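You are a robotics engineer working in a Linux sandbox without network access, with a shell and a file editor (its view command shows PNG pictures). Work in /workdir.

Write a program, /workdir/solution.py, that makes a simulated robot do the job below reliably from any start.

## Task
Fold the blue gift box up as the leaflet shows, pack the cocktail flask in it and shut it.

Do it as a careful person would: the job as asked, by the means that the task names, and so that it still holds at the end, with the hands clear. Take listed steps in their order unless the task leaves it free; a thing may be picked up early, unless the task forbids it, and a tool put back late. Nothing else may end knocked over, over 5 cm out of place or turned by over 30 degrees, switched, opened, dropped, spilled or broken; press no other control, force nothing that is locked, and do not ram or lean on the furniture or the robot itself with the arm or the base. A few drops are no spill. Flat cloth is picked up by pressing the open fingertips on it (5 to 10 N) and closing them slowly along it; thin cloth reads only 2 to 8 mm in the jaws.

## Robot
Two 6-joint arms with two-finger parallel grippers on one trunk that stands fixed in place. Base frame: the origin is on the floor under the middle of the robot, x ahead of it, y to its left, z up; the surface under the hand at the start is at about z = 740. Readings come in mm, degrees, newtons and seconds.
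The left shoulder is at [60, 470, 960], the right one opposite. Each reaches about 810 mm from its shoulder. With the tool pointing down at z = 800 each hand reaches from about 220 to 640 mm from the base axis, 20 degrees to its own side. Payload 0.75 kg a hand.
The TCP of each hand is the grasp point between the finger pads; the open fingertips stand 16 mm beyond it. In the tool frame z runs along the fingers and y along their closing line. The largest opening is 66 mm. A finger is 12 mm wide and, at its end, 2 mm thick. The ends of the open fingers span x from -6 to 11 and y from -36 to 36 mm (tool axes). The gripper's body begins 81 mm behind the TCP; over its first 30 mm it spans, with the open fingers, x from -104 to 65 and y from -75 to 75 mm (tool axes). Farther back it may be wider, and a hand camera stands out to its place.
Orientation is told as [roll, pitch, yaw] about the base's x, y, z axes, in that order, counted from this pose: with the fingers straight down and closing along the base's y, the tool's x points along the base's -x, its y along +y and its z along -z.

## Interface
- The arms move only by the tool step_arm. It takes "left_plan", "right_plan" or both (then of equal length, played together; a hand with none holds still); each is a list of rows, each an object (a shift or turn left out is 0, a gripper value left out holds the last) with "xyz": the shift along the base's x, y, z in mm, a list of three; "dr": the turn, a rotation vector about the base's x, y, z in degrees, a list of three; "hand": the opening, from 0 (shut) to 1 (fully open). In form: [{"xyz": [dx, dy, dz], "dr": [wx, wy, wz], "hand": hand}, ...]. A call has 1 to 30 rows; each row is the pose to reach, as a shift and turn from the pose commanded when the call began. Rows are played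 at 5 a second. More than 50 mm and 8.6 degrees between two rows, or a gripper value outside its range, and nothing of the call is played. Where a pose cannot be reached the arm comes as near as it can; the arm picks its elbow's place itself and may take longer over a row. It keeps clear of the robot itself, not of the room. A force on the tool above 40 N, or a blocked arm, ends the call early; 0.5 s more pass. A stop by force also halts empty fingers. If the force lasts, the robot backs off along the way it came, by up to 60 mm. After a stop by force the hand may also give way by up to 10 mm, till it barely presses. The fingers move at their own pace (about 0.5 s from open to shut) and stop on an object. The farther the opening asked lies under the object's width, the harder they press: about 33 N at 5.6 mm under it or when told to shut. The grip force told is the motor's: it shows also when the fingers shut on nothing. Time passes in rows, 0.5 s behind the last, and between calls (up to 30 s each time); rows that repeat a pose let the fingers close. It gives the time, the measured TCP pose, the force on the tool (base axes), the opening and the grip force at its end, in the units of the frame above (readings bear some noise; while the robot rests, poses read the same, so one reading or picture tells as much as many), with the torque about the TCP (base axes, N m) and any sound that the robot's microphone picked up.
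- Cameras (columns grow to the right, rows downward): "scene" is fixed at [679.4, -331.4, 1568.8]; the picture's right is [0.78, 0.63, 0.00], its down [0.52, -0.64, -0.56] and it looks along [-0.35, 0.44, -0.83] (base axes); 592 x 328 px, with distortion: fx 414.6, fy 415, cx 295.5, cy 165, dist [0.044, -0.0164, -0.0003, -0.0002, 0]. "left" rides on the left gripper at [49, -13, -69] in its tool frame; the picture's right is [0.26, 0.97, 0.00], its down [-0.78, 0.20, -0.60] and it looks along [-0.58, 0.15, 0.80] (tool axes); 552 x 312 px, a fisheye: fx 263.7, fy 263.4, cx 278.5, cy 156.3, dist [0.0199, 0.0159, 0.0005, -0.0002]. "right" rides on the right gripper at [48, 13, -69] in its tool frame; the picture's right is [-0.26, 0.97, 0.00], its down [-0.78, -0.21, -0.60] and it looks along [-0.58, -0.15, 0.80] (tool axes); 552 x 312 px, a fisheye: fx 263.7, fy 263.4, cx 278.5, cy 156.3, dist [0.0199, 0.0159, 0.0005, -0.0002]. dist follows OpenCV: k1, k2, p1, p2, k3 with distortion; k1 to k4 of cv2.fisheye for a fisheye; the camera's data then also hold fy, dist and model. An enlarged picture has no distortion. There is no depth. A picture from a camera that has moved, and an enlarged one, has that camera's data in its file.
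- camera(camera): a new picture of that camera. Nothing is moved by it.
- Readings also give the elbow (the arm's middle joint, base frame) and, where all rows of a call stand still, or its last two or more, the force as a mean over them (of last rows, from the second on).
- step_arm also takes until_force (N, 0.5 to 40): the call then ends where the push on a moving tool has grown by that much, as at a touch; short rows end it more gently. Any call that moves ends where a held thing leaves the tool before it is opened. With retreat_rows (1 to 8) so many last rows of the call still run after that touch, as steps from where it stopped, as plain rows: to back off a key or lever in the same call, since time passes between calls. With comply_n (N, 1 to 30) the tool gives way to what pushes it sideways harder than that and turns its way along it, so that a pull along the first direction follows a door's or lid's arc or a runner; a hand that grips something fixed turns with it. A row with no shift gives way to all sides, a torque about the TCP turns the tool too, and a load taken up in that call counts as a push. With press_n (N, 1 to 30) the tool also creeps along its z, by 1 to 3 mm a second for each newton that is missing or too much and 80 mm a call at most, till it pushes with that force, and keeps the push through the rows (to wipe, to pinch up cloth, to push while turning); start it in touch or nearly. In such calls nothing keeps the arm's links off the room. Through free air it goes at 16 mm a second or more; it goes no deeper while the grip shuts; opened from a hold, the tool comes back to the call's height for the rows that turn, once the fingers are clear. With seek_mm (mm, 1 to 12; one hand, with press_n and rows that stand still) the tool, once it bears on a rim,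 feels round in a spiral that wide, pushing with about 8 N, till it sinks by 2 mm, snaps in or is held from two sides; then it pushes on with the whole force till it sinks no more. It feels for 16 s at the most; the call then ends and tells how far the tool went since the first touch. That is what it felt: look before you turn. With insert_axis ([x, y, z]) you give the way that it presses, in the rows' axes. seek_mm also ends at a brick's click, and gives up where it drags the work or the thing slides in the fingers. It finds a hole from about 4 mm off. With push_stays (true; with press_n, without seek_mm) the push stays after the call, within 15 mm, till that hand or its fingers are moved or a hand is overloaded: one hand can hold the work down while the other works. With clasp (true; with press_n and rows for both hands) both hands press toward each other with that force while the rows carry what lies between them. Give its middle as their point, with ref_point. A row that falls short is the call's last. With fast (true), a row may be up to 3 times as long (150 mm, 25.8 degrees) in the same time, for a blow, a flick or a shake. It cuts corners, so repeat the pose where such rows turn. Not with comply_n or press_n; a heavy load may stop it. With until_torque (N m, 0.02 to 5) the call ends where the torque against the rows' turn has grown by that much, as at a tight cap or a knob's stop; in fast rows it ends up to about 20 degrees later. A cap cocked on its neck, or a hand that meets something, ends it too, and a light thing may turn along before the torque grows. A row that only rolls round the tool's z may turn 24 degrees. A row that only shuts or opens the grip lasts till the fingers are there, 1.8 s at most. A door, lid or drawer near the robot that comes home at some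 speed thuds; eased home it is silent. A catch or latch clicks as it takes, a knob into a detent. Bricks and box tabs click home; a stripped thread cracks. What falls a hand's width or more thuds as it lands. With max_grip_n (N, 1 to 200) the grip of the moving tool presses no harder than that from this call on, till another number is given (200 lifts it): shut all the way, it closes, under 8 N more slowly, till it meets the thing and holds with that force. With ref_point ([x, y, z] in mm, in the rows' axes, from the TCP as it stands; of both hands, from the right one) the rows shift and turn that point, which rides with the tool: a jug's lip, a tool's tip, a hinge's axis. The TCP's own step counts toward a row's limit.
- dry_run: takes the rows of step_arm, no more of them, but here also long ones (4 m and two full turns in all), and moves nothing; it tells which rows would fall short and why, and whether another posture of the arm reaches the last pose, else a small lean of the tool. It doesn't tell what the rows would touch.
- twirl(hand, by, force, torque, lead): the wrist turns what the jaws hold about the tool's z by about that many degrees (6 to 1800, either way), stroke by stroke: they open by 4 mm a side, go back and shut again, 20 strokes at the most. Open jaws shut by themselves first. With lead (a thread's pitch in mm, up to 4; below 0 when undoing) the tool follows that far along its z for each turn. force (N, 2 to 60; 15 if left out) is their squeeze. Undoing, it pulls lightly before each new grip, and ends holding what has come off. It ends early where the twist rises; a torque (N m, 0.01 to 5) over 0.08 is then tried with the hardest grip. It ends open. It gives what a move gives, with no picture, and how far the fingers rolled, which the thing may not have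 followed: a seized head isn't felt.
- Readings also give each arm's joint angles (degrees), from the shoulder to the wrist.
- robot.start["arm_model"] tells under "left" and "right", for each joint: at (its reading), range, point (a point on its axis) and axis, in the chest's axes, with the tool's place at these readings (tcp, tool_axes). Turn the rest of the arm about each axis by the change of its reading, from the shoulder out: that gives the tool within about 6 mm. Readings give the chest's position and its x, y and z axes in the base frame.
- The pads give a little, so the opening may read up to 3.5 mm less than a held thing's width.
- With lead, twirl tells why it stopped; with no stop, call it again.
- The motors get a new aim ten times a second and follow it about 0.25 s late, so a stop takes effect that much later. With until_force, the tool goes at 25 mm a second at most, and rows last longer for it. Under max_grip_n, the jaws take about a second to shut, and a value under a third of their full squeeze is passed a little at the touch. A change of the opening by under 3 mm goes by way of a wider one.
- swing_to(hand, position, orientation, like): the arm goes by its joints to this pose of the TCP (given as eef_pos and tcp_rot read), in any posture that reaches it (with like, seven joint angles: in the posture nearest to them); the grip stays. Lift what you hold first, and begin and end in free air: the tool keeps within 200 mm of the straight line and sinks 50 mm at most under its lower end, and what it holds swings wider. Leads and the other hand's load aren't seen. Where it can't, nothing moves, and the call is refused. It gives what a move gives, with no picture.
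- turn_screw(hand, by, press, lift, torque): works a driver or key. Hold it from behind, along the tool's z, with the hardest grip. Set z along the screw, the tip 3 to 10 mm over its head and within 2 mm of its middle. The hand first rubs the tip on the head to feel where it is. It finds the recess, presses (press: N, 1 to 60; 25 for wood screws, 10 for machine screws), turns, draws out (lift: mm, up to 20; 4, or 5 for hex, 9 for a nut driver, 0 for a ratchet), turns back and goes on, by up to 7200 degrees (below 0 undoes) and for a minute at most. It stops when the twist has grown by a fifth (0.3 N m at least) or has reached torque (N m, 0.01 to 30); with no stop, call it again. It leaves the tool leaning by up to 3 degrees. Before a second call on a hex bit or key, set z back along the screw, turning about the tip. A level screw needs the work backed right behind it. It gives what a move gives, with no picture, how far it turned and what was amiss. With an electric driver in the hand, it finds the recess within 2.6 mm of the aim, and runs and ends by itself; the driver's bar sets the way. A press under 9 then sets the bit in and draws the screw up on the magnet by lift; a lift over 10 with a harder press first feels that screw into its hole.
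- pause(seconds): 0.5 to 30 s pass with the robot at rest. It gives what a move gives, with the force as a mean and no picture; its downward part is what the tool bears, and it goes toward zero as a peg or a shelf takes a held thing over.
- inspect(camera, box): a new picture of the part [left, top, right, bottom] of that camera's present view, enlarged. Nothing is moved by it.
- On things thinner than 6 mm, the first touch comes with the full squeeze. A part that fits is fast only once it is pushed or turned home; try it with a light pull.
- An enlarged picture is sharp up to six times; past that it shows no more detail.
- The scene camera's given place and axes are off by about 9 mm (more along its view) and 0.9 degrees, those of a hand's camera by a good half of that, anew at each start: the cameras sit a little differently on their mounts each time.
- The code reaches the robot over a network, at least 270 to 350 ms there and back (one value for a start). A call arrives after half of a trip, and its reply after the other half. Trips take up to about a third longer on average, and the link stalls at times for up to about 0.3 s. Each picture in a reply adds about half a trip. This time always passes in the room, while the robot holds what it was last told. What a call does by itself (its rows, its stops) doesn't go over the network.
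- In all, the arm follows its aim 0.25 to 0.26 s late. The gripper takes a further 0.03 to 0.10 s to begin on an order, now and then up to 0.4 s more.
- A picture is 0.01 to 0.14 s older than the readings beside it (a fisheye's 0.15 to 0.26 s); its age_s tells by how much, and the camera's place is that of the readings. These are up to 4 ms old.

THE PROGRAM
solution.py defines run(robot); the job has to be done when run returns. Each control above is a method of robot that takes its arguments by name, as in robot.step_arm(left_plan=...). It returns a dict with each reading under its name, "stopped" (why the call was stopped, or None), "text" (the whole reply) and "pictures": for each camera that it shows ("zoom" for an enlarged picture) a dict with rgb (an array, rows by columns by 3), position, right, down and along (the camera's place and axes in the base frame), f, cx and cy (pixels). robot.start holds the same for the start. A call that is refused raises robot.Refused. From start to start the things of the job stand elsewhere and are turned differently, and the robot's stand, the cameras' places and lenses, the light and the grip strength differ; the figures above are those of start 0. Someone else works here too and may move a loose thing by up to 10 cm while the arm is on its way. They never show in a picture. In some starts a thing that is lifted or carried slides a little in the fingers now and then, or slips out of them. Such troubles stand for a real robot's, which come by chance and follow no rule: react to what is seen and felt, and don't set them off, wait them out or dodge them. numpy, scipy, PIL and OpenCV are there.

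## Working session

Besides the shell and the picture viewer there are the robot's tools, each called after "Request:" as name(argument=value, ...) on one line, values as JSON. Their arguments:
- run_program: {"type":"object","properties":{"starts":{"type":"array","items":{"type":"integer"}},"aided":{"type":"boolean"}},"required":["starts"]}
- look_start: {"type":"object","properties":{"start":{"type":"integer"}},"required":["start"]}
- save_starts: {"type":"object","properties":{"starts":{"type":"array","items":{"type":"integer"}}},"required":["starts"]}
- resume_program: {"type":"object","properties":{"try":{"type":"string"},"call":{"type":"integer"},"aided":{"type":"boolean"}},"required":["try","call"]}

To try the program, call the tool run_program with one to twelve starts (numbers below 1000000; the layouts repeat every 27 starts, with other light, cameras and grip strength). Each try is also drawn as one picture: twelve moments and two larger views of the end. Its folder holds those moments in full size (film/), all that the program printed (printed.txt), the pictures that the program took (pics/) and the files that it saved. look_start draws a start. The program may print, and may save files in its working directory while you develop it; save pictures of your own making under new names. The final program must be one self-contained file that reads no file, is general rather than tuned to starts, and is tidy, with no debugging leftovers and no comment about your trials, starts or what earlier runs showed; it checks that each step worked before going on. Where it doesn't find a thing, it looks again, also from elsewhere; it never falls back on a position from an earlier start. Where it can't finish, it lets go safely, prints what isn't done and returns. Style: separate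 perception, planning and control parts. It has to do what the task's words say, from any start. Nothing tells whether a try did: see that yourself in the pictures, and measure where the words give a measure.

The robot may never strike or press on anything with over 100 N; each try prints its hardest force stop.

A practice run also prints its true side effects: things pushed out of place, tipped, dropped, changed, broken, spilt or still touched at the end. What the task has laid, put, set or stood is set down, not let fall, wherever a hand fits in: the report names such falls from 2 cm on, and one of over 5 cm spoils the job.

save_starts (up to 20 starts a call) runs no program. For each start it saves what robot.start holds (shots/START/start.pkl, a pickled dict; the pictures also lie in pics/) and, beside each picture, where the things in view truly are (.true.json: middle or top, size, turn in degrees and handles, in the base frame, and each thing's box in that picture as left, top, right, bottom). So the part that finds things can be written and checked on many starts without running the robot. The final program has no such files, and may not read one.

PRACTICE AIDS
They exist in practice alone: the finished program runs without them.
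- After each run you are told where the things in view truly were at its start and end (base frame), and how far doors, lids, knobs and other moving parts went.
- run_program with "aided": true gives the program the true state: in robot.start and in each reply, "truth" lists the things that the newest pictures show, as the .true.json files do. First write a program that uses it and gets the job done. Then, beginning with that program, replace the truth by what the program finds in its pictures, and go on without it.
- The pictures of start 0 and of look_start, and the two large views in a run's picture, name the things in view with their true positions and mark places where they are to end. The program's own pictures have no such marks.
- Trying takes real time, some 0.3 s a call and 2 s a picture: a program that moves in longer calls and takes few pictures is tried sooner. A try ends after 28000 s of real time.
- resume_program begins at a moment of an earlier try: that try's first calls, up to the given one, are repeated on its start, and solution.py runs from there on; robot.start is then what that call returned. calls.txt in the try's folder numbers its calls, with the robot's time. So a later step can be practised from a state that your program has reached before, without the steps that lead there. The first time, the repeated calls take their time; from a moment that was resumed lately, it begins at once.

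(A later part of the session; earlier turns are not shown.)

```bash
cd /workdir; cat src/d3_tasks.py src/e_ctrl.py
```

```text
# ----------------------------------------------------------------------------
# Planning: which way a hand does its work, and where the box lies for it
# ----------------------------------------------------------------------------
class Task:
    """Work for one hand. maker(box, hand, *option) plans it; it may touch panels with these words in their names."""

    def __init__(self, hand, maker, options, touches=(), enough=8.0, bend=1, state=None):
        self.hand, self.maker, self.options, self.touches = hand, maker, list(options), touches
        self.enough, self.bend, self.state = enough, bend, state

    def plan(self, box, option):
        return self.maker(box, self.hand, *option)

    def room(self, box, around, option, spare=0.0):
        """How much more than enough room this option leaves, up to `spare`."""
        things = np.vstack([box.changed(self.state).raised(self.touches), around])
        return plan_room(self.hand, self.plan(box, option), things, self.enough + spare, self.bend) - self.enough

    def best(self, box, around, spare=0.0):
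        return first_best(self.options, lambda option: self.room(box, around, option, spare), spare)


def first_best(options, room, wanted=0.0):
    """The first option that has the wanted room, or else the roomiest; and its room."""
    best = None, -np.inf
    for option in options:
        best = max(best, (option, room(option)), key=lambda pair: pair[1])
        if best[1] >= wanted - 1e-6:
            break
    return best


def flap_of(side):
    return [side + " " + part for part in ("outer wall", "wall top", "inner wall", "front ear", "back ear")]


def pinch_task(wall):
    return Task("left", pinch_plan, [(wall,)], ["left %s ear" % wall], 4)


def wall_task(wall):
    return Task("left", wall_room_plan, [(wall,)], ["left %s ear" % wall], 3, bend=1 if wall == "back" else -1)


def hold_task(wall):
    poses = product((-15, -25), (-25, -35, -45), (90, 150, 180))
    return Task("right", press_plan, [(-15 if wall == "back" else 0, -35, pose, 0, 25) for pose in poses],
                enough=4, state={wall + " wall": 85})


FRONT_GRIPS = list(product((20, 26, 14, 34), (90, -90)))


def front_grip_task(hand):
    return Task(hand, front_grip_plan, FRONT_GRIPS, ["front wall"], 4)


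def front_hold_task(hand):
    return Task(hand, front_hold_plan, FRONT_GRIPS, ["wall", "ear"], 6)


def ear_task(hand, wall):
    poses = {"front": ((10, 39, -153), (10, 40, -11), (5, 45, -11)), "back": ((-20, 48, 180), (-15, 48, 180), (-9, 47, -166))}
    return Task(hand, ear_plan, [(wall, pose) for pose in poses[wall]], ["%s %s ear" % (hand, wall)], 6)


def side_task(hand, work):
    return Task(hand, lambda *arguments: work(SideFlap(*arguments)),
                ((-15, -20, 180), (-10, -24, 180), (-8, -12, 0), (-5, -18, 0)), flap_of(hand),
                -2 if work is SideFlap.rolling else 5, state={"back wall": 92})


def draw_task(hand):
    return Task(hand, draw_plan, product((40, 50, 30), (1, -1)), ["lid", "tuck"], 5)


def side_grip_task(hand):
    return Task(hand, side_grip_plan, product((-25, -31, -19), (180, 0)), flap_of(hand), 5)


def wing_task(hand):
    return Task(hand, lambda *arguments: Wing(*arguments).plan(), product((46, 40, 52), (180, 0)), [hand + " lid wing"], 1)


def tuck_task(hand):
    return Task(hand, tuck_plan, product((18, 24, 12, 30), (-1,)), ["tuck", "lid"], 2)


def lid_task(hand):
    return Task(hand, lambda *arguments: Corner(*arguments).plan(), product((15, 20, 10, 25)), ["lid", "tuck", "front"], 6)


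def flap_angles(side, *angles):
    return dict(zip(flap_of(side), angles))


BACK_UP = {"back wall": 78}
WALLS_UP = {**BACK_UP, "front wall": 78}
LEFT_UP = {**WALLS_UP, **flap_angles("left", 48, 34, 15, 80, 80)}
BOTH_UP = {**LEFT_UP, **flap_angles("right", 48, 34, 15, 80, 80)}
RIGHT_DONE = {**BOTH_UP, "back wall": 87, "front wall": 87, **flap_angles("right", 90, 85, 95, 90, 90)}
TRAY = {**RIGHT_DONE, **flap_angles("left", 90, 85, 95, 90, 90)}
WINGS_IN = {**TRAY, "left lid wing": 88, "right lid wing": 88}


class Stage:
    """A part of the job that is done with the box in one place: the place liked best, and the tasks with their states."""

    def __init__(self, place, *work):
        self.place, self.work = vec(*place), work

    def room(self, frame, world, floor=NO_ROOM):
        """The least room to spare with the box in this frame; the search ends once it is below `floor`."""
        room = world.room_for(Box(frame, self.work[0][0]))
        for angles, task in self.work:
            if room < floor:
                break
            room = min(room, task.best(Box(frame, angles), world.points)[1])
        return room

    def find_place(self, world, misses=()):
        """A near place that leaves enough room, also when it is missed by each of `misses`."""
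        shifts = np.array(list(product(np.arange(-90, 91, 10), np.arange(-105, 106, 15), np.arange(-30, 31, 5))))
        costs = 0.07 * np.linalg.norm(shifts * (1, 1, 3), axis=1)
        best, most = self.place, NO_ROOM
        for i in np.argsort(costs):
            room = 0.0
            for miss in [(0, 0, 0), *misses]:
                if room - costs[i] > most:
                    room = min(room, self.room(Frame(*(self.place + shifts[i] + miss)), world, most + costs[i]))
            if room - costs[i] > most:
                best, most = self.place + shifts[i], room - costs[i]
        return Frame(*best)


STAGES = {
    "back wall": Stage((322, 95, 4), ({}, wall_task("back")), ({}, pinch_task("back")), ({}, hold_task("back"))),
    "front wall": Stage((435, 92, -15), (BACK_UP, wall_task("front")), (BACK_UP, pinch_task("front")),
                        (BACK_UP, hold_task("front")), (WALLS_UP, front_grip_task("right"))),
    "left flap": Stage((410, 95, -3), (WALLS_UP, front_hold_task("right")), (WALLS_UP, side_task("left", SideFlap.raising)),
                       (WALLS_UP, ear_task("left", "front")), (WALLS_UP, ear_task("left", "back")),
                       (LEFT_UP, front_grip_task("left"))),
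    "right flap": Stage((405, 70, 0), (LEFT_UP, front_hold_task("left")), (LEFT_UP, ear_task("right", "back")),
                        (LEFT_UP, ear_task("right", "front")), (LEFT_UP, side_task("right", SideFlap.raising)),
                        (BOTH_UP, side_task("right", SideFlap.rolling)), (BOTH_UP, draw_task("left"))),
    "left roll": Stage((400, 85, 0), (RIGHT_DONE, side_grip_task("right")), (RIGHT_DONE, side_task("left", SideFlap.rolling))),
    "lid": Stage((410, 55, 5), (TRAY, side_grip_task("left")), (TRAY, side_grip_task("right")), (TRAY, wing_task("right")),
                 (TRAY, wing_task("left")), (WINGS_IN, tuck_task("left")), ({**WINGS_IN, "tuck flap": 55}, lid_task("left"))),
}


class World:
    """The table's outline, the leaflet, and the flask while it lies on the table."""

    def __init__(self, outline, leaflet, flask=None):
        self.outline, self.leaflet, self.flask = outline, leaflet, flask
        self.fixed = leaflet_points(leaflet)
        self.points = self.fixed if flask is None else np.vstack([self.fixed, flask_points(flask)])

    def with_flask(self, flask):
        return World(self.outline, self.leaflet, flask)

    def support(self, points):
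        """How far the points are inside the table's edge."""
        return min(cv2.pointPolygonTest(self.outline, (float(x), float(y)), True) for x, y, _ in points)

    def room_for(self, box):
        near = self.points[self.points[:, 2] < TABLE_Z + 60]
        gap = cdist(box.footprint()[:, :2], near[:, :2]).min()
        return min(self.support(box.place("base", PANELS["base"].ring)) - 12, gap - 12, 0.0)


def watch_way(hand, target, things, distance=400.0, azimuth=100.0):
    """A pose, on the hand's own side and out of the way, from which its camera sees the target."""
    def room(way):
        q = posture(hand, way.tip, way.axes)
        if q is None:
            return NO_ROOM
        shape = Shape(hand, q, MAX_GAP)
        return min(joint_room(q) - 10, shape.distance_to_robot() - 35, shape.distance(things) - 40, 0.0)

    options = product((0, -50, 50), (38, 48, 60), (0, 15, -15, 30, 45), (0, 40, -40))
    return first_best((view_way(hand, target, SIDE[hand] * (azimuth + a), e, distance + d, roll) for d, e, a, roll in options), room)[0]


def survey_ways(hand, target, things, other, count=7):
    """Poses for pictures of the flat blank that together tell the most about the joints' offsets."""
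    rng, options = np.random.default_rng(1), []
    for _ in range(900):
        way = view_way(hand, target + rng.uniform(-40, 40, 3) * (1, 1, 0), rng.uniform(0, 360), rng.uniform(42, 88),
                       rng.uniform(220, 340), rng.uniform(0, 360))
        q = posture(hand, way.tip, way.axes)
        if q is not None and joint_room(q) > 12:
            shape = Shape(hand, q, MAX_GAP)
            if min(shape.height() - 75, shape.distance_to_robot() - 45, shape.distance(things) - 55, shape.distance_to_arm(other) - 55) > 0:
                jac = jacobian(hand, q)
                jac[:3] += np.cross(jac[3:].T, target - way.tip).T
                slopes = np.hstack([np.radians(jac), np.vstack([way.axes, np.zeros((3, 3))]), np.eye(6)[:, [0, 1, 5]] * (1, 1, 0.02)])
                slopes *= vec(1, 1, 1, 250, 250, 250)[:, None]
                options.append((way, q, slopes.T @ slopes))
    known, chosen = np.diag(vec(1.5, 1, 1, 3, 3, 3, 5, 5, 5, 10, 10, 3) ** -2), []
    for _ in range(min(count, len(options))):
        chosen.append(options.pop(int(np.argmax([np.linalg.slogdet(known + option[2])[1] for option in options]))))
        known = known + chosen[-1][2]
    return [way for way, q, _ in sorted(chosen, key=lambda option: option[1][5])]


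def slide_path(box, target, world):
    """Frames from the box's place to the target that keep it on the table and off the other things."""
    start, end = box.frame.params(), target.params()
    end[2] = start[2] + wrap(end[2] - start[2])
    count = int(max(abs(end[2] - start[2]) / 6, np.linalg.norm((end - start)[:2]) / 20)) + 2
    least = min(world.room_for(box), world.room_for(box.changed(frame=target))) - 1

    def path(bow):
        return [Frame(*(start + f * (end - start) + sind(180 * f) ** 0.5 * vec(*bow, 0))) for f in np.linspace(0, 0.99999, count + 2 * any(bow))]

    bows = [(0, 0)] + [(r * cosd(a), r * sind(a)) for r in (20, 40, 60, 90) for a in range(0, 360, 45)]
    return path(first_best(bows, lambda bow: min(world.room_for(box.changed(frame=f)) for f in path(bow)) - least)[0])


def slide_move(box, path, world):
    """The hand, and the option of press_plan, that take the box farthest along the path; and how many frames that is."""
    spots = [(0, 186, MAX_GAP)] + [(77, 80, 42.0)] * int(box.angles["back wall"] < 10)
    best = None, None, 1
    for (x, y, gap), (hand, side), lean, azimuth in product(spots, product(HANDS, (1, -1)), (0, 15, -15, 30, -30, -42), (90, -90)):
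        option, count = (x, side * y, (0, lean, azimuth), gap, 10), 0
        for frame in path:
            there = box.changed(frame=frame)
            if (world.support([frame(x + dx, side * y, 0) for dx in (-50, 50)]) < 10 or
                    plan_room(hand, press_plan(there, hand, *option), np.vstack([there.raised(), world.points])) < 3):
                break
            count += 1
        if count > best[2] * (1.5 if gap < MAX_GAP else 1):
            best = hand, option, count
        if best[2] == len(path):
            break
    return best


def flask_grip(hand, flask, things):
    """The best option of pick_plan, and its room to spare."""
    askew = [(0, 0), (8, 0), (-8, 0), (0, 12), (0, -12), *product((8, -8), (12, -12))]
    options = [(lean, side, twist, flip) for (side, twist), lean, flip
               in product(askew, (20, -20, 30, -30, 10, -10, 0, 40, -40), (0, 180))]
    option, room = first_best(options, lambda o: plan_room(hand, pick_plan(flask, *o), things) - 7)
    return option, room + 3.5


def packing_grip(flask, box, things):
    """The best (lean, flip) for the right hand to take the flask and lay it in the box, and its room to spare."""
    lid = box.raised(without=["wall", "ear"])

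    def room(option):
        pick, pack = plan_room("right", pick_plan(flask, option[0], 0, 0, option[1]), things), pack_plan(box, *option)
        return (pick if pick < 0 else min(pick, plan_room("right", pack, []), plan_room("right", pack[:1], lid))) - 7

    return first_best(product((20, -20, 30, -30, 10, -10), (0, 180)), room)


def in_the_way(flask, boxes):
    return cdist(flask_points(flask)[:, :2], np.vstack([box.points()[::2] for box in boxes])[:, :2]).min() < 35


def flask_places(near, world):
    """Frames on the table, the nearest first."""
    spots = grid(np.arange(240, 640, 20), np.arange(-400, 200, 20), 0)[:, :2]
    spots = spots[cdist(spots, world.fixed[:, :2]).min(1) > 90]
    for x, y in spots[np.argsort(np.linalg.norm(spots - near[:2], axis=1))]:
        if world.support([(x, y, 0)]) > 60:
            away = np.degrees(np.arctan2(y - shoulder_of("right")[1], x - shoulder_of("right")[0]))
            for heading in (0, 180, -20, 160, 20, 200, -45, 135):
                frame = Frame(x, y, away + heading)
                if world.support(flask_points(frame)[::4]) > 25:
                    yield frame


def find_parking(grip, flask, boxes, tray, world):
    """A place for the flask, out of the way of these boxes, where the right hand can take it again beside the tray."""
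    taken, things = np.vstack([box.points()[::2] for box in boxes])[:, :2], np.vstack([world.fixed, tray.raised()])
    for frame in flask_places(flask.origin, world):
        if (cdist([frame.origin[:2]], taken).min() > 60 and cdist(flask_points(frame)[::2, :2], taken).min() > 42
                and plan_room("right", put_plan(frame, *grip), world.fixed) >= 4
                and all(packing_grip(Frame(*(frame.params() + miss)), tray, things)[1] >= 0 for miss in ((8, 8, 6), (8, 8, -6)))):
            return frame
    return None


def find_relay(grip, world):
    """A place where the left hand can put the flask for the right hand to take it."""
    for frame in flask_places(vec(470, -10), world):
        if plan_room("left", put_plan(frame, *grip), world.fixed) >= 4 and flask_grip("right", frame, world.fixed)[1] >= 3:
            return frame
    return None


def nudge_move(flask, things):
    """The best (hand, end, lean, flip) for drawing the flask nearer, and its room to spare."""
    options = product(HANDS, (1, -1), (20, 30, 38, 44, 49), (0, 180))
    nearest = sorted(options, key=lambda o: np.linalg.norm((flask(40 * o[1], 0, 0) - shoulder_of(o[0]))[:2]))
    return first_best(nearest, lambda o: plan_room(o[0], nudge_plan(flask, *o), things) - 3)


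# ----------------------------------------------------------------------------
# Control: arms that follow true fingertip poses in spite of offsets and friction
# ----------------------------------------------------------------------------
FRICTION = np.radians([0.16, 0.78, 0.39, 0.18, 0.18, 0.2])
STIFFNESS = 1000.0 * vec(90, 240, 250, 25, 70, 12)
SAG = np.radians([0.0, -2.25, -1.65, -9.0, -4.0, 0.0]) / 1000.0
ROWS_PER_CALL = 30


class Trouble(Exception):
    """A step did not work."""


def rows_between(hand, first, second):
    """How many rows the robot needs from one set of joint angles to another."""
    (a, a_axes), (b, b_axes) = forward(hand, first), forward(hand, second)
    return 1 + int(max(np.linalg.norm(b - a) / 46.0, np.linalg.norm(turn_of(b_axes @ a_axes.T)) / 8.3))


class Arm:
    def __init__(self, hand):
        self.hand = hand
        self.offset = np.zeros(6)
        self.bias = np.zeros(6)
        self.slip = np.zeros(6)
        self.push = np.zeros(6)
        self.q = self.gap = self.command = self.goal = self.q_goal = self.q_command = self.load = None
        self.sure = False

    def read(self, reply):
        q = np.radians(np.delete(reply[self.hand + "_joint angles"], 2))
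        q[[0, 3, 5]] *= -SIDE[self.hand]
        axes = from_rpy(reply[self.hand + "_tcp_rot"])
        self.read_pose = np.asarray(reply[self.hand + "_eef_pos"]) + TIP * axes[:, 2], axes
        tip, model_axes = forward(self.hand, q)
        weight = vec(1, 1, 1, 60, 60, 60)
        error = np.r_[self.read_pose[0] - TIP * axes[:, 2] - tip + TIP * model_axes[:, 2],
                      np.radians(turn_of(axes @ model_axes.T))] * weight
        jac = jacobian(self.hand, q) * weight[:, None]
        self.q = q + np.linalg.solve(jac.T @ jac + 60.0 ** 2 * np.eye(6), jac.T @ error)
        self.gap = reply[self.hand + "_finger_gap"]
        self.force = np.asarray(reply[self.hand + "_ft_force"])

    @property
    def pose(self):
        return forward(self.hand, self.q + self.offset)

    @property
    def tip(self):
        return self.pose[0]

    @property
    def shape(self):
        return Shape(self.hand, self.q + self.offset, self.gap)

    def restart(self, command=None):
        """Forget the goal, after the robot has set the commanded pose itself."""
        self.sure = command is not None
        self.command = command or forward(self.hand, self.q + self.sag(self.q))
        self.q_command = inverse(self.hand, *self.command, self.q)
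        self.goal, self.q_goal = self.pose, self.q.copy()
        self.push = np.zeros(6)
        self.slip = np.clip((self.q_command - self.q - self.sag(self.q)) / FRICTION, -1, 1)

    def set_offset(self, offset):
        self.offset, self.goal = offset, forward(self.hand, self.q_goal + offset)

    def sag(self, q):
        jac = jacobian(self.hand, q)
        centre = -125.0 * forward(self.hand, q)[1][:, 2]
        return -SAG * (jac[2] + np.cross(jac[3:].T, centre)[:, 2]) + self.bias

    def joints_for(self, tip, axes, near):
        q = inverse(self.hand, tip, axes, near + self.offset)
        if q is None or np.any(q - self.offset < JOINT_MIN) or np.any(q - self.offset > JOINT_MAX):
            raise Trouble("the %s arm cannot reach %s" % (self.hand, np.round(tip)))
        return q - self.offset

    def commands(self, rows, free):
        """Joint commands for rows of (tip, axes, gap, push), led by friction, sag and load."""
        out, last, slip = [], self.q if free else self.q_goal, self.slip
        for tip, axes, gap, push, lead, joints in rows:
            q = self.joints_for(tip, axes, last) if joints is None else joints - self.offset
            load = jacobian(self.hand, q).T @ push / STIFFNESS
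            slip = lead * np.clip(slip + (q - last) / (0.08 * FRICTION), -1, 1)
            out.append((q + self.sag(q) + load + slip * FRICTION, q, slip, gap))
            last = q
        return out

    def learn(self, q_before):
        """Update the joint bias from a move through free air."""
        lead = self.q_command - self.q - self.sag(self.q)
        moved = (self.q - q_before) * self.slip > np.radians(0.12)
        rest = lead - np.clip(lead, -FRICTION, FRICTION)
        self.bias += np.where(moved, 0.6 * (lead - self.slip * FRICTION), 0.8 * rest)

    def stiffness(self, direction):
        """Newtons for each mm that the fingertips are pushed that way."""
        return 1 / ((direction @ jacobian(self.hand, self.q)[:3]) ** 2 / STIFFNESS).sum()


class Rig:
    """Both arms and the link to the robot."""

    def __init__(self, robot):
        self.robot = robot
        self.arms = {hand: Arm(hand) for hand in HANDS}
        self.clicks = 0
        self.take(robot.start)
        for arm in self.arms.values():
            arm.restart()

    def take(self, reply):
        self.reply = reply
        if "left_eef_pos" in reply:
            for arm in self.arms.values():
                arm.read(reply)
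        return reply

    def call(self, name, **arguments):
        reply = self.take(getattr(self.robot, name)(**arguments))
        self.clicks += any(line.startswith("heard") and "click" in line for line in reply["text"].splitlines())
        return reply

    def grip(self, hand, gap, rows=3, **options):
        """Move the fingers alone."""
        self.call("step_arm", **{hand + "_plan": [{"hand": gap / MAX_GAP}] * rows}, **options)
        if self.reply["stopped"]:
            self.arms[hand].restart()
        return not self.reply["stopped"]

    def swing(self, hand, joints):
        """Go by the joints, through free air, to true joint angles; this also fixes the commanded pose."""
        arm = self.arms[hand]
        q = joints - arm.offset
        command = forward(hand, q + arm.sag(q))
        angles = np.degrees(q)
        angles[[0, 3, 5]] *= -SIDE[hand]
        self.call("swing_to", hand=hand, position=(command[0] - TIP * command[1][:, 2]).tolist(),
                  orientation=to_rpy(command[1]).tolist(), like=np.insert(angles, 2, 0.0).tolist())
        arm.restart(None if self.reply["stopped"] else command)

    def rows_for(self, paths, step, swivel):
        rows = {hand: [] for hand in paths}
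        state = {hand: (*self.arms[hand].goal, None, self.arms[hand].push) for hand in paths}
        for i in range(max(len(path) for path in paths.values())):
            legs, count = {}, 1
            for hand, path in paths.items():
                way, (tip, axes, gap, push) = path[min(i, len(path) - 1)], state[hand]
                state[hand] = (tip if way.tip is None else np.asarray(way.tip, float),
                               axes if way.axes is None else way.axes, way.gap, way.push)
                shift, spin = state[hand][0] - tip, turn_of(state[hand][1] @ axes.T)
                legs[hand] = tip, axes, push, shift, spin, not way.rest
                count = max(count, way.rows if i < len(path) else 1, int(np.ceil(np.linalg.norm(shift) / step - 0.01)),
                            int(np.ceil(np.linalg.norm(spin) / swivel - 0.01)))
            for hand, (tip, axes, push, shift, spin, lead) in legs.items():
                for f in np.arange(1, count + 1) / count:
                    rows[hand].append((tip + f * shift, turn(f * spin) @ axes, state[hand][2],
                                       push + f * (state[hand][3] - push), lead, None))
        return rows

    def move(self, paths, step=25.0, swivel=5.0, free=(), **options):
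        """Run both hands' waypoints together. `free` names the hands that touch nothing."""
        paths = {h: p if isinstance(p, list) else [p] for h, p in paths.items()}
        return self.play(self.rows_for(paths, step, swivel), free, **options)

    def play(self, rows, free, **options):
        """Send rows to the robot; False if it stopped on the way."""
        arms = [self.arms[hand] for hand in rows]
        commands = [arm.commands(rows[arm.hand], arm.hand in free) for arm in arms]
        steps, last = [], [arm.q_command for arm in arms]
        for row in zip(*commands):
            count = max(rows_between(arm.hand, q, c[0]) for arm, q, c in zip(arms, last, row))
            steps += [[(q + (c[0] - q) * k / count, c[3]) for q, c in zip(last, row)] for k in range(1, count + 1)]
            last = [c[0] for c in row]
        before = [c[-2][1] if len(c) > 1 else arm.q for arm, c in zip(arms, commands)]
        for first in range(0, len(steps), ROWS_PER_CALL):
            part = steps[first:first + ROWS_PER_CALL]
            plans = {arm.hand + "_plan": [self.row(arm, *step[i]) for step in part] for i, arm in enumerate(arms)}
            reply = self.call("step_arm", **plans, **options)
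            if reply["stopped"] or "out of reach" in reply["text"]:
                for arm in arms:
                    arm.restart()
                return False
            for arm, (q, _) in zip(arms, part[-1]):
                arm.q_command, arm.command = q, forward(arm.hand, q)
        for arm, path, q_before in zip(arms, commands, before):
            arm.goal, arm.push = rows[arm.hand][-1][:2], rows[arm.hand][-1][3]
            arm.q_goal, arm.slip = path[-1][1:3]
            if arm.hand in free and arm.sure:
                arm.learn(q_before)
        return True

    def insist(self, hand, tip, axes, push=(0, 0, 0), times=2, most=8.0):
        """Aim beyond a pose by as much as the soft joints fall short of it."""
        arm = self.arms[hand]
        for _ in range(times):
            miss, twist = tip - arm.tip, turn_of(axes @ arm.pose[1].T)
            aim = arm.goal[0] + miss * min(1, most / (np.linalg.norm(miss) + 1e-6))
            self.move({hand: Way(aim, turn(twist) @ arm.goal[1], push=push, rows=2)})

    def travel(self, hand, way, things, bend=1, **options):
        """Go to a waypoint through free air, round the things and the other arm."""
        arm = self.arms[hand]
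        if not arm.sure:
            self.swing(hand, arm.q + arm.offset)
        end = posture(hand, way.tip, way.axes, bend)
        gap = arm.gap if way.gap is None else way.gap
        line = None if end is None else plan_route(hand, arm.q_goal + arm.offset, end, gap,
                                                   self.arms[OTHER[hand]].shape, things, arm.load)
        if line is None:
            raise Trouble("no free way for the %s arm to %s" % (hand, np.round(way.tip)))
        if line[-1][4] * arm.q[4] < 0:
            straight = [i for i, q in enumerate(line) if abs(abs(q[4]) - BENT_WRIST) < 1e-6]
            self.follow(hand, line[:straight[0] + 1], None, **options)
            self.swing(hand, line[straight[-1]])
            line = line[straight[-1]:]
        self.follow(hand, line, way.gap, **options)

    def follow(self, hand, line, gap, **options):
        rows = [(*forward(hand, q), gap if 3 * i >= len(line) - 1 else None, np.zeros(6), True, q)
                for i, q in enumerate(line)]
        if not self.play({hand: rows}, [hand], **options):
            raise Trouble("the %s arm was stopped on its way" % hand)

    @staticmethod
    def row(arm, q, gap):
        tip, axes = forward(arm.hand, q)
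        shift = tip - TIP * axes[:, 2] - arm.command[0] + TIP * arm.command[1][:, 2]
        row = {"xyz": shift.tolist(), "dr": turn_of(axes @ arm.command[1].T).tolist()}
        if gap is not None:
            row["hand"] = float(np.clip(gap / MAX_GAP, 0, 1))
        return row
```

```bash
cd /workdir; cat src/f_job.py
```

```text
# ----------------------------------------------------------------------------
# The job
# ----------------------------------------------------------------------------
STILL, TOUCHED, PUSHED, LOST = (2.0, 2.0, 0.8), (6.0, 6.0, 3.0), (14.0, 14.0, 8.0), (70.0, 70.0, 25.0)
SLIDE_MISSES = ((7, 0, 0), (-7, 0, 0), (0, 0, 3), (0, 0, -3))
ROCKS = ((6, 0), (14, 10), (14, -6), (18, 0), (20, 10), (20, -8), (24, 0), (24, 12), (26, 0))


class Worker:
    """What the hands and eyes can do, and what they know of the things."""

    def __init__(self, robot):
        self.rig = Rig(robot)
        self.eyes = Eyes(self.rig)
        self.arms, self.move = self.rig.arms, self.rig.move
        self.box = self.world = self.held = None
        self.places = {}

    def things(self):
        return np.vstack([self.box.points(), self.world.points])

    def around(self, hand):
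        return np.vstack([self.world.points, self.arms[OTHER[hand]].shape.points])

    def go(self, hand, way, bend=1):
        self.rig.travel(hand, way, self.things(), bend, max_grip_n=200)

    def watch(self, hand, distance=400.0, azimuth=100.0):
        """Take the hand out of the way, to where its camera sees the box."""
        way = watch_way(hand, self.box.frame(0, 0, 45), np.vstack([self.box.points(), self.around(hand)]), distance, azimuth)
        if np.linalg.norm(way.tip - self.arms[hand].tip) > 25:
            self.go(hand, way)

    def look(self, spread=TOUCHED, loose=None):
        """Find the box anew. `loose` gives the creases that may have changed: (expected angle or None, doubt)."""
        loose = loose or {}
        guess = self.box.changed({name: angle for name, (angle, _) in loose.items() if angle is not None})
        doubts = {name: doubt for name, (_, doubt) in loose.items()}
        self.box = self.find_box(guess, spread, doubts)

    def find_box(self, guess, spread, doubts):
        views = self.eyes.views(guess.points(), 30 + 2 * spread[0])
        box = locate_box(views, guess, spread, doubts)[0]
        if agreement(views, box) < 0.7:
            views = self.eyes.views(guess.points(), 140)
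            box = locate_box(views, guess, LOST, doubts)[0]
        return box

    def approach(self, task):
        """Bring the hand to the start of a task, see that the box is still there, and return the option chosen."""
        for _ in range(3):
            option, room = task.best(self.box, self.around(task.hand), 5.0)
            self.note("%s room %.0f" % (option, room))
            if room < -20:
                raise Trouble("the %s hand has no room for its work" % task.hand)
            self.go(task.hand, task.plan(self.box, option)[0][1][0], task.bend)
            before = self.box.points()
            if not self.held:
                self.look(STILL)
            if np.abs(self.box.points() - before).max() < 12:
                return option
        raise Trouble("the box does not stay in its place")

    def run(self, hand, steps):
        for name, ways in steps:
            if not isinstance(ways, list):
                done = self.rig.grip(hand, ways)
            else:
                done = self.move({hand: ways}, step=12, free=[hand] * (name == "near"))
                if not done and "held thing" in str(self.rig.reply["stopped"]):
                    done = self.move({hand: ways[-1]}, step=12)
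            self.note(name, hand)
            if not done and "force" in str(self.rig.reply["stopped"]):
                raise Trouble("the %s hand met something" % hand)

    def prepare(self, task):
        """Approach a task; its steps, from where the hand then is."""
        option = self.approach(task)
        return task.plan(self.box, option)[bool(self.held):]

    def perform(self, task):
        self.run(task.hand, self.prepare(task))

    def back_off(self, hand, distance=60.0):
        tip, axes = self.arms[hand].goal
        self.move({hand: [Way(tip), Way(tip + 6 * UP), Way(tip + 6 * UP - distance * axes[:, 2])]})

    def attach(self, hand):
        """From now on the box goes where this hand goes."""
        self.held = hand, *self.arms[hand].pose

    def holding(self, frame=None, lift=0.0, **more):
        """The holding hand's pose with the box in this frame."""
        (_, tip, axes), now = self.held, self.box.frame
        frame = frame or now
        return Way(frame(now.local(tip)) + lift * UP, frame.axes @ now.axes.T @ axes, **more)

    def turned_hold(self, point, rotation, **more):
        """The holding hand's pose, turned about a point of the box's frame."""
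        (_, tip, axes), frame = self.held, self.box.frame
        turned = turn(frame.dir(rotation))
        return Way(frame(point) + turned @ (tip - frame(point)), turned @ axes, **more)

    def tilt_front_wall(self, angle):
        way = self.turned_hold(PANELS["front wall"].hinge, (0, angle - self.box.angles["front wall"], 0), push=-14 * UP, rows=3)
        self.held, self.box = (self.held[0], way.tip, way.axes), self.box.changed({"front wall": angle})
        self.move({self.held[0]: way})

    def carry_box(self, target):
        hand, there = self.held[0], self.holding(target, rows=2)
        self.move({hand: [self.holding(lift=3), self.holding(target, lift=3)]}, step=15, swivel=4)
        self.move({hand: there})
        self.held, self.box = (hand, there.tip, there.axes), self.box.changed(frame=target)
        self.move({hand: self.holding(push=-20 * UP, rest=True, rows=3)})
        self.note("carried", hand)

    def let_go(self, gap=34.0):
        hand, self.held = self.held[0], None
        self.move({hand: Way(*self.arms[hand].pose, push=-2 * UP, rest=True, rows=2)})
        self.rig.grip(hand, gap, 2)
        self.back_off(hand, 70)


class Job(Worker):
    def do(self):
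        self.survey()
        self.clear_table()
        for wall in ("back", "front"):
            self.raise_wall(wall)
        for hand in HANDS:
            self.prepare_side(hand)
        self.lock_sides()
        self.pack_flask()
        self.fold_wings()
        self.shut_lid()

    # -- finding everything --------------------------------------------------
    def survey(self):
        """Find the things roughly, then calibrate arms and cameras on the flat blank and find them well."""
        views = [shot.view for shot in self.eyes.first.values()]
        self.box = search_box(views, Box(Frame(350, 100, 0)), (200, 250, 180))
        self.find_world(views)
        for _ in range(3):
            for hand in HANDS:
                self.watch(hand, 520)
            shots = [self.eyes.shot(camera) for camera in CAMERAS]
            self.box = search_box([shot.view for shot in shots], Box(Frame(350, 100, 0)), (200, 250, 180))
            for hand in HANDS:
                for way in survey_ways(hand, self.box.frame(50, 0, 0), self.world.fixed, self.arms[OTHER[hand]].shape):
                    self.go(hand, way)
                    shots.append(self.eyes.shot(hand))
                self.watch(hand, 520)
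            shots.append(self.eyes.zoom(self.box.points(), 70))
            mounts, box, agreeing = self.calibrate(shots, self.box)
            self.note("calibrated %.2f %s" % (agreeing, mounts.numbers))
            if agreeing > 0.75:
                self.eyes.mounts, self.box = mounts, box
                for hand, arm in self.arms.items():
                    arm.set_offset(mounts.offset(hand))
                return self.find_world([mounts.view(shot) for shot in shots])
        raise Trouble("the flat box was not found")

    calibrate = staticmethod(calibrate)

    def find_world(self, views):
        leaflet, shown = search_leaflet(views[:3] + views[3::3])
        flask, seen = search_flask(views)
        standing = np.vstack([self.box.points(["base"]), flask_points(flask)[:45 * (seen > 0.5)]])
        self.world = World(table_outline(views, standing), leaflet, flask if seen > 0.5 else None)
        self.note("leaflet %s %.2f flask %s %.2f" % (leaflet.params(), shown, flask.params(), seen))

    def find_flask(self):
        """Look for the flask where it was, then all over the table, also from other sides."""
        for attempt in range(4):
            near = self.world.flask if attempt == 0 else None
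            if attempt > 1:
                for hand in HANDS:
                    self.go(hand, watch_way(hand, vec(480, -50, TABLE_Z), np.vstack([self.box.points(), self.around(hand)]),
                                            450, 50 * attempt))
            area = MAP_CELLS[::20, ::20].reshape(-1, 3) + TABLE_Z * UP
            views = self.eyes.views(flask_points(near) if near else area, 110)
            flask, seen = search_flask(views, near and near.origin)
            if seen > 0.6:
                self.world = self.world.with_flask(flask)
                return flask
        raise Trouble("the flask was not found")

    # -- the flask -----------------------------------------------------------
    def clear_table(self):
        """Choose where the box will lie for each part of the job, and take the flask out of the way."""
        empty = self.world.with_flask(None)
        self.places = {name: stage.find_place(empty, SLIDE_MISSES * ("wall" in name)) for name, stage in STAGES.items()}
        self.note("places %s" % [place.params() for place in self.places.values()])
        boxes = [Box(place, STAGES[name].work[0][0]) for name, place in self.places.items()]
        boxes += [box.changed(frame=frame) for box, stage in ((self.box, "back wall"), (boxes[0].changed(BACK_UP), "front wall"))
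                  for frame in slide_path(box, self.places[stage], empty)]
        self.park_flask(boxes)

    def park_flask(self, boxes):
        """See that the flask lies clear of these boxes, where the right hand can take it to pack it."""
        tray = Box(self.places["lid"], TRAY)
        for attempt in range(7):
            flask, world = self.find_flask(), self.world
            if not in_the_way(flask, boxes) and packing_grip(flask, tray, np.vstack([world.fixed, tray.raised()]))[1] >= 0:
                return
            things = np.vstack([world.fixed, self.box.raised()])
            for hand in HANDS[::-1]:
                grip, room = flask_grip(hand, flask, things)
                place = room >= 2 - attempt and (find_parking(grip, flask, boxes, tray, world) if hand == "right" else find_relay(grip, world))
                if place:
                    if self.pick_flask(hand, grip):
                        self.put_flask(hand, put_plan(place, *grip), place)
                    break
            else:
                (hand, *option), room = nudge_move(flask, things)
                if room < -3:
                    break
                plan = self.reach_for_flask(hand, lambda flask: nudge_plan(flask, hand, *option))
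                self.run(hand, plan)
            self.watch(hand, 520)
        raise Trouble("the flask could not be brought to a good place")

    def reach_for_flask(self, hand, maker):
        """Go to the start of the plan that maker(flask) gives; that plan after a close look, or none if the flask has moved."""
        before = self.world.flask
        self.go(hand, maker(before)[0][1][0])
        flask = self.find_flask()
        self.note("flask at %s" % flask.params())
        return maker(flask) if np.abs(flask_points(flask) - flask_points(before)).max() < 20 else []

    def pick_flask(self, hand, grip):
        arm, plan = self.arms[hand], self.reach_for_flask(hand, lambda flask: pick_plan(flask, *grip))
        self.run(hand, plan)
        if plan and self.has_flask(hand):
            tip, axes = plan[2][1][0].tip, plan[2][1][0].axes
            arm.load = (flask_points(self.world.flask) - 12 * UP - tip) @ axes
            self.world = self.world.with_flask(None)
            return True
        self.rig.grip(hand, MAX_GAP)
        return False

    def has_flask(self, hand):
        return abs(self.arms[hand].gap - FLASK_SIZE[1]) < 5

    def put_flask(self, hand, plan, place=None):
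        try:
            self.go(hand, plan[0][1][0])
        except Trouble:
            if self.has_flask(hand):
                raise
        kept = self.has_flask(hand)
        self.run(hand, plan[1:] if kept else [("free", MAX_GAP)])
        self.arms[hand].load, self.world = None, self.world.with_flask(place if kept else None)
        return kept

    def pack_flask(self):
        for _ in range(4):
            self.look(STILL)
            self.park_flask([self.box])
            (lean, flip), _ = packing_grip(self.world.flask, self.box, np.vstack([self.world.fixed, self.box.raised()]))
            if self.pick_flask("right", (lean, 0, 0, flip)):
                self.put_flask("right", pack_plan(self.box, lean, flip))
            self.watch("right")
            self.look()
            if self.flask_is_packed():
                return
        raise Trouble("the flask is not in the box")

    def flask_is_packed(self):
        self.watch("right", 300, 160)
        flask, seen = search_flask(self.eyes.views(self.box.points(["base"]), 60), self.box.frame.origin, CARD)
        corners = self.box.frame.local(flask_points(flask))
        self.note("packed %s %.2f" % (np.abs(corners).max(0), seen))
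        self.watch("right")
        return seen > 0.4 and np.all(np.abs(corners[:, :2]) < (56, 86))

    # -- front and back wall -------------------------------------------------
    def raise_wall(self, wall):
        name, ear = wall + " wall", "left %s ear" % wall
        for _ in range(6):
            self.place_box(name)
            if self.box.angles[ear] < 12 and self.box.angles[name] < 12:
                self.pinch_ear(wall)
                self.watch("left", 300)
                self.look(TOUCHED, {ear: (18, 12)})
                if self.box.angles[ear] < 12:
                    continue
            self.fold_wall(wall)
            self.watch("left")
            self.look(PUSHED, {name: (78, 20), ear: (0, 15), "right %s ear" % wall: (0, 15), "lid": (None, 3), "back wall": (None, 4)}
                      | {name: (78, 20)})
            if self.box.angles[name] > 66:
                return
        raise Trouble("the %s did not stay up" % name)

    def place_box(self, name):
        """Slide the box until it lies well for this stage."""
        stage, target = STAGES[name], self.places[name]
        for attempt in range(7):
            if stage.room(self.box.frame, self.world) >= stage.room(target, self.world) - 1 - attempt:
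                return
            path = slide_path(self.box, target, self.world)
            hand, option, count = slide_move(self.box, path, self.world)
            if hand is None:
                break
            self.watch(OTHER[hand], 520)
            self.slide(hand, option, path[:count])
            self.watch(hand)
            self.look(PUSHED, {"back wall": (None, 4)} if self.box.angles["back wall"] > 10 else {})
        raise Trouble("the box could not be slid to a good place")

    def slide(self, hand, option, path):
        """Press two fingertips on the card and take the box along."""
        self.perform(Task(hand, press_plan, [option], enough=0))
        if np.abs(self.box.frame.params() - path[0].params()).max() < 15:
            ways = [press_plan(self.box.changed(frame=frame), hand, *option)[-1][1][0] for frame in path[1:]]
            self.move({hand: [Way(way.tip, way.axes, push=-10 * UP) for way in ways]}, step=15)
            self.rig.insist(hand, *self.arms[hand].goal, push=-8 * UP, most=14)
            self.move({hand: Way(*self.arms[hand].pose, push=-3 * UP, rest=True, rows=3)})
            self.box = self.box.changed(frame=path[-1])
            self.note("slid to %s" % path[-1].params(), hand)
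        self.back_off(hand)

    def pinch_ear(self, wall, force=24.0):
        """Press one finger before the ear's crease, close the other on its edge and tilt the hand."""
        arm, steps = self.arms["left"], self.prepare(pinch_task(wall))
        pinch = Pinch(self.box, "left", wall)
        way, inner = pinch.way, pinch.inner
        self.run("left", steps[:-1])
        self.move({"left": [way(2.3, inner, 4), way(2, inner, 2.5, rest=True), way(2, inner, 2.5, force=force, rest=True, rows=3)]}, step=4)
        self.move({"left": way(2, inner + 1, 2.5, 63, force, gap=40, rest=True, rows=5)}, max_grip_n=9)
        inner = pinch.along(arm)
        self.note("shut %.1f" % inner, "left")
        for lean in (3, 10, 18, 28, 40, pinch.tilt):
            self.move({"left": way(-lean, inner, 3, arm.gap - 0.5, force * (1 - lean / 150))}, swivel=2.5)
            self.note("tilt %d" % lean, "left")
            if arm.gap < 41:
                break
        span = arm.gap
        self.move({"left": [way(-lean, inner, 5, span, gap=span + 3.5, rows=2), way(-lean, inner, 14, span, gap=MAX_GAP),
                            way(-lean / 2, inner, 70, span)]}, max_grip_n=200)

    def fold_wall(self, wall):
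        """The right hand holds the base down while the left raises the wall by its ear."""
        self.perform(hold_task(wall))
        self.attach("right")
        self.approach(wall_task(wall))
        steps = wall_plan(self.box, "left", wall)
        self.run("left", steps[1:5])
        gripped = self.arms["left"].gap > 0.8
        if gripped:
            self.move({"left": steps[5][1]})
            self.box = self.box.changed({wall + " wall": 72})
        self.held = None
        self.back_off("right", 110)
        self.watch("right")
        if gripped:
            self.move({"left": steps[6][1]})
            self.note("over", "left")
            self.rig.call("pause", seconds=15)
            self.move({"left": steps[7][1]})
            self.move({"left": steps[8][1]})
        else:
            self.rig.grip("left", 45)
            self.run("left", steps[:1])

    # -- ears and side walls -------------------------------------------------
    def prepare_side(self, hand):
        """With the other hand on the front wall, fold this side's ears in and raise its flap."""
        self.take_front_wall(OTHER[hand], self.places[hand + " flap"])
        for wall in ("front", "back"):
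            self.fold_ear(hand, wall)
        self.raise_flap(hand)
        if hand == "left":
            self.let_go()
            self.watch("right")
            self.look(TOUCHED, {"front wall": (None, 5), "back wall": (None, 4)})

    def take_front_wall(self, hand, target):
        """Grip the front wall from above and carry the box to the target."""
        there, holding = self.box.changed(frame=target), front_hold_task(hand)
        task = front_grip_task(hand)
        task.options = sorted(task.options, key=lambda option: -min(holding.room(there, self.world.points, option, 4),
                                                                    task.room(self.box, self.world.points, option, 4)))[:1]
        self.perform(task)
        self.expect_grip(hand, 0.8, "the front wall")
        self.attach(hand)
        self.tilt_front_wall(76)
        self.carry_box(target)
        self.look(TOUCHED, {"back wall": (None, 5), **{"%s %s ear" % (OTHER[hand], wall): (None, 8) for wall in ("front", "back")}})

    def expect_grip(self, hand, least, what):
        if self.arms[hand].gap < least:
            raise Trouble("the %s hand missed %s" % (hand, what))

    def fold_ear(self, hand, wall):
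        name = "%s %s ear" % (hand, wall)
        for _ in range(3):
            self.perform(ear_task(hand, wall))
            self.watch(hand, 280)
            self.look(TOUCHED, {name: (78, 15), "back wall": (None, 6)})
            if self.box.angles[name] > 66:
                return
        raise Trouble("the %s did not stay in" % name)

    def raise_flap(self, hand):
        """Tip the box so that a finger gets under the side flap, raise the flap and crease it over the ears."""
        holder, names, left = self.held[0], flap_of(hand), hand == "left"
        for _ in range(3):
            steps = self.prepare(side_task(hand, SideFlap.raising))
            tipped = self.turned_hold(vec(0, -194 if left else 90, 0), (7 if left else -10, 0, 0), rows=3)
            self.move({holder: [self.holding(rows=2), tipped]})
            self.note("tipped", holder)
            self.run(hand, steps[:2])
            self.move({holder: [self.holding(rows=4), self.holding(push=-18 * UP, rows=2)], hand: steps[2][1]})
            self.run(hand, steps[3:])
            self.box = self.box.changed(flap_angles(hand, 48, 34, 15))
            self.watch(hand, 330, 125)
            self.look(TOUCHED, {names[0]: (48, 15), names[1]: (34, 12), names[2]: (15, 8), "back wall": (None, 6)})
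            if self.box.angles[names[0]] > 30:
                return
        raise Trouble("the %s side did not stay up" % hand)

    def lock_sides(self):
        """Roll both inner walls in until their tabs click; the other hand holds the box meanwhile."""
        steps = self.prepare(side_task("right", SideFlap.rolling))
        self.run("right", steps[:1])
        self.tilt_front_wall(93)
        self.let_go()
        self.box = self.box.changed({"front wall": 84})
        self.perform(draw_task("left"))
        self.box = self.box.changed({"back wall": 91})
        self.attach("left")
        self.roll_side("right", steps[1:])
        self.let_go()
        self.box = self.box.changed({"back wall": 87, "front wall": 87})
        self.watch("left")
        self.attach("right")
        self.look(TOUCHED, {"back wall": (87, 3), "lid": (None, 4)})
        self.carry_box(self.places["left roll"])
        self.look(TOUCHED, {name: (None, 5) for name in flap_of("left")[:2]})
        self.roll_side("left", self.prepare(side_task("left", SideFlap.rolling)))
        self.let_go(24)
        self.watch("right")
        self.attach("left")
        self.look(TOUCHED, {"back wall": (87, 3), "lid": (None, 4)})
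        self.carry_box(self.places["lid"])
        self.let_go(24)
        self.watch("left")
        self.look(TOUCHED, {"back wall": (87, 3), "lid": (None, 4)})

    def roll_side(self, hand, steps):
        """Curl the raised flap over the ears, squeeze it and rock it downward until the tab clicks into its slot."""
        frame, clicks = self.box.frame, self.rig.clicks
        self.run(hand, steps + [("shut", 0)])
        tip, axes = frame(frame.local(self.arms[hand].tip)[0], SIDE[hand] * 85, 16), steps[-1][1][-1].axes
        for force, lean in ROCKS:
            if self.rig.clicks > clicks:
                break
            self.move({hand: Way(tip, turn(frame.dir(SIDE[hand] * lean, 0, 0)) @ axes, push=-force * UP, rows=3)})
            self.note("rock %d %d" % (force, lean), hand)
        self.move({hand: Way(tip, axes, push=-12 * UP, rest=True, rows=2)})
        if self.rig.clicks == clicks:
            raise Trouble("the tab of the %s wall did not click" % hand)
        self.box = self.box.changed(flap_angles(hand, 90, 85, 95, 90, 90))

    # -- the lid -------------------------------------------------------------
    def fold_wings(self):
        for hand in HANDS[::-1]:
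            name = hand + " lid wing"
            self.perform(side_grip_task(OTHER[hand]))
            self.expect_grip(OTHER[hand], 5, "the side wall")
            self.attach(OTHER[hand])
            self.carry_box(self.places["lid"])
            self.look(TOUCHED, {"back wall": (None, 3), "lid": (None, 4)})
            for _ in range(3):
                self.fold_wing(hand)
                self.box = self.box.changed({name: 86})
                self.watch(hand, 330, 140)
                self.look(TOUCHED, {name: (86, 12), "back wall": (88, 3), "lid": (None, 4)})
                if self.box.angles[name] > 81:
                    break
            else:
                raise Trouble("the %s did not stay in" % name)
            self.let_go(30)
            self.watch(OTHER[hand])
            self.look()

    def fold_wing(self, hand, peak=170.0):
        """Push a wing of the lid round with the fingertips, well past the right angle."""
        arm, force = self.arms[hand], 2.0
        option = self.approach(wing_task(hand))
        wing = Wing(self.box, hand, *option)
        steps = wing.plan(peak)
        self.run(hand, steps[1:2])
        for angle in np.linspace(12, peak, 8):
            way, normal = wing.on(angle, force), wing.normal(angle)
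            self.run(hand, [("wing", [way])])
            force = np.clip(force + 0.8 * (way.tip - arm.tip) @ normal * arm.stiffness(normal), 2.0, 6.0 if angle < 110 else 3.5)
        self.run(hand, steps[3:])

    def shut_lid(self):
        self.perform(tuck_task("left"))
        self.box = self.box.changed({"tuck flap": 55})
        self.watch("left")
        self.look(TOUCHED, {"tuck flap": (55, 12), "back wall": (89, 3), "lid": (None, 5)})
        self.perform(lid_task("left"))
        self.box = self.box.changed({"lid": 88, "tuck flap": 90})
        self.watch("left")
        self.look(PUSHED, {"lid": (85, 15), "back wall": (90, 2)})
        if self.box.angles["lid"] + self.box.angles["back wall"] < 174:
            raise Trouble("the lid did not stay shut")


def run(robot):
    job = Job(robot)
    try:
        job.do()
    except (Trouble, robot.Refused) as trouble:
        print("Not done:", trouble)
```

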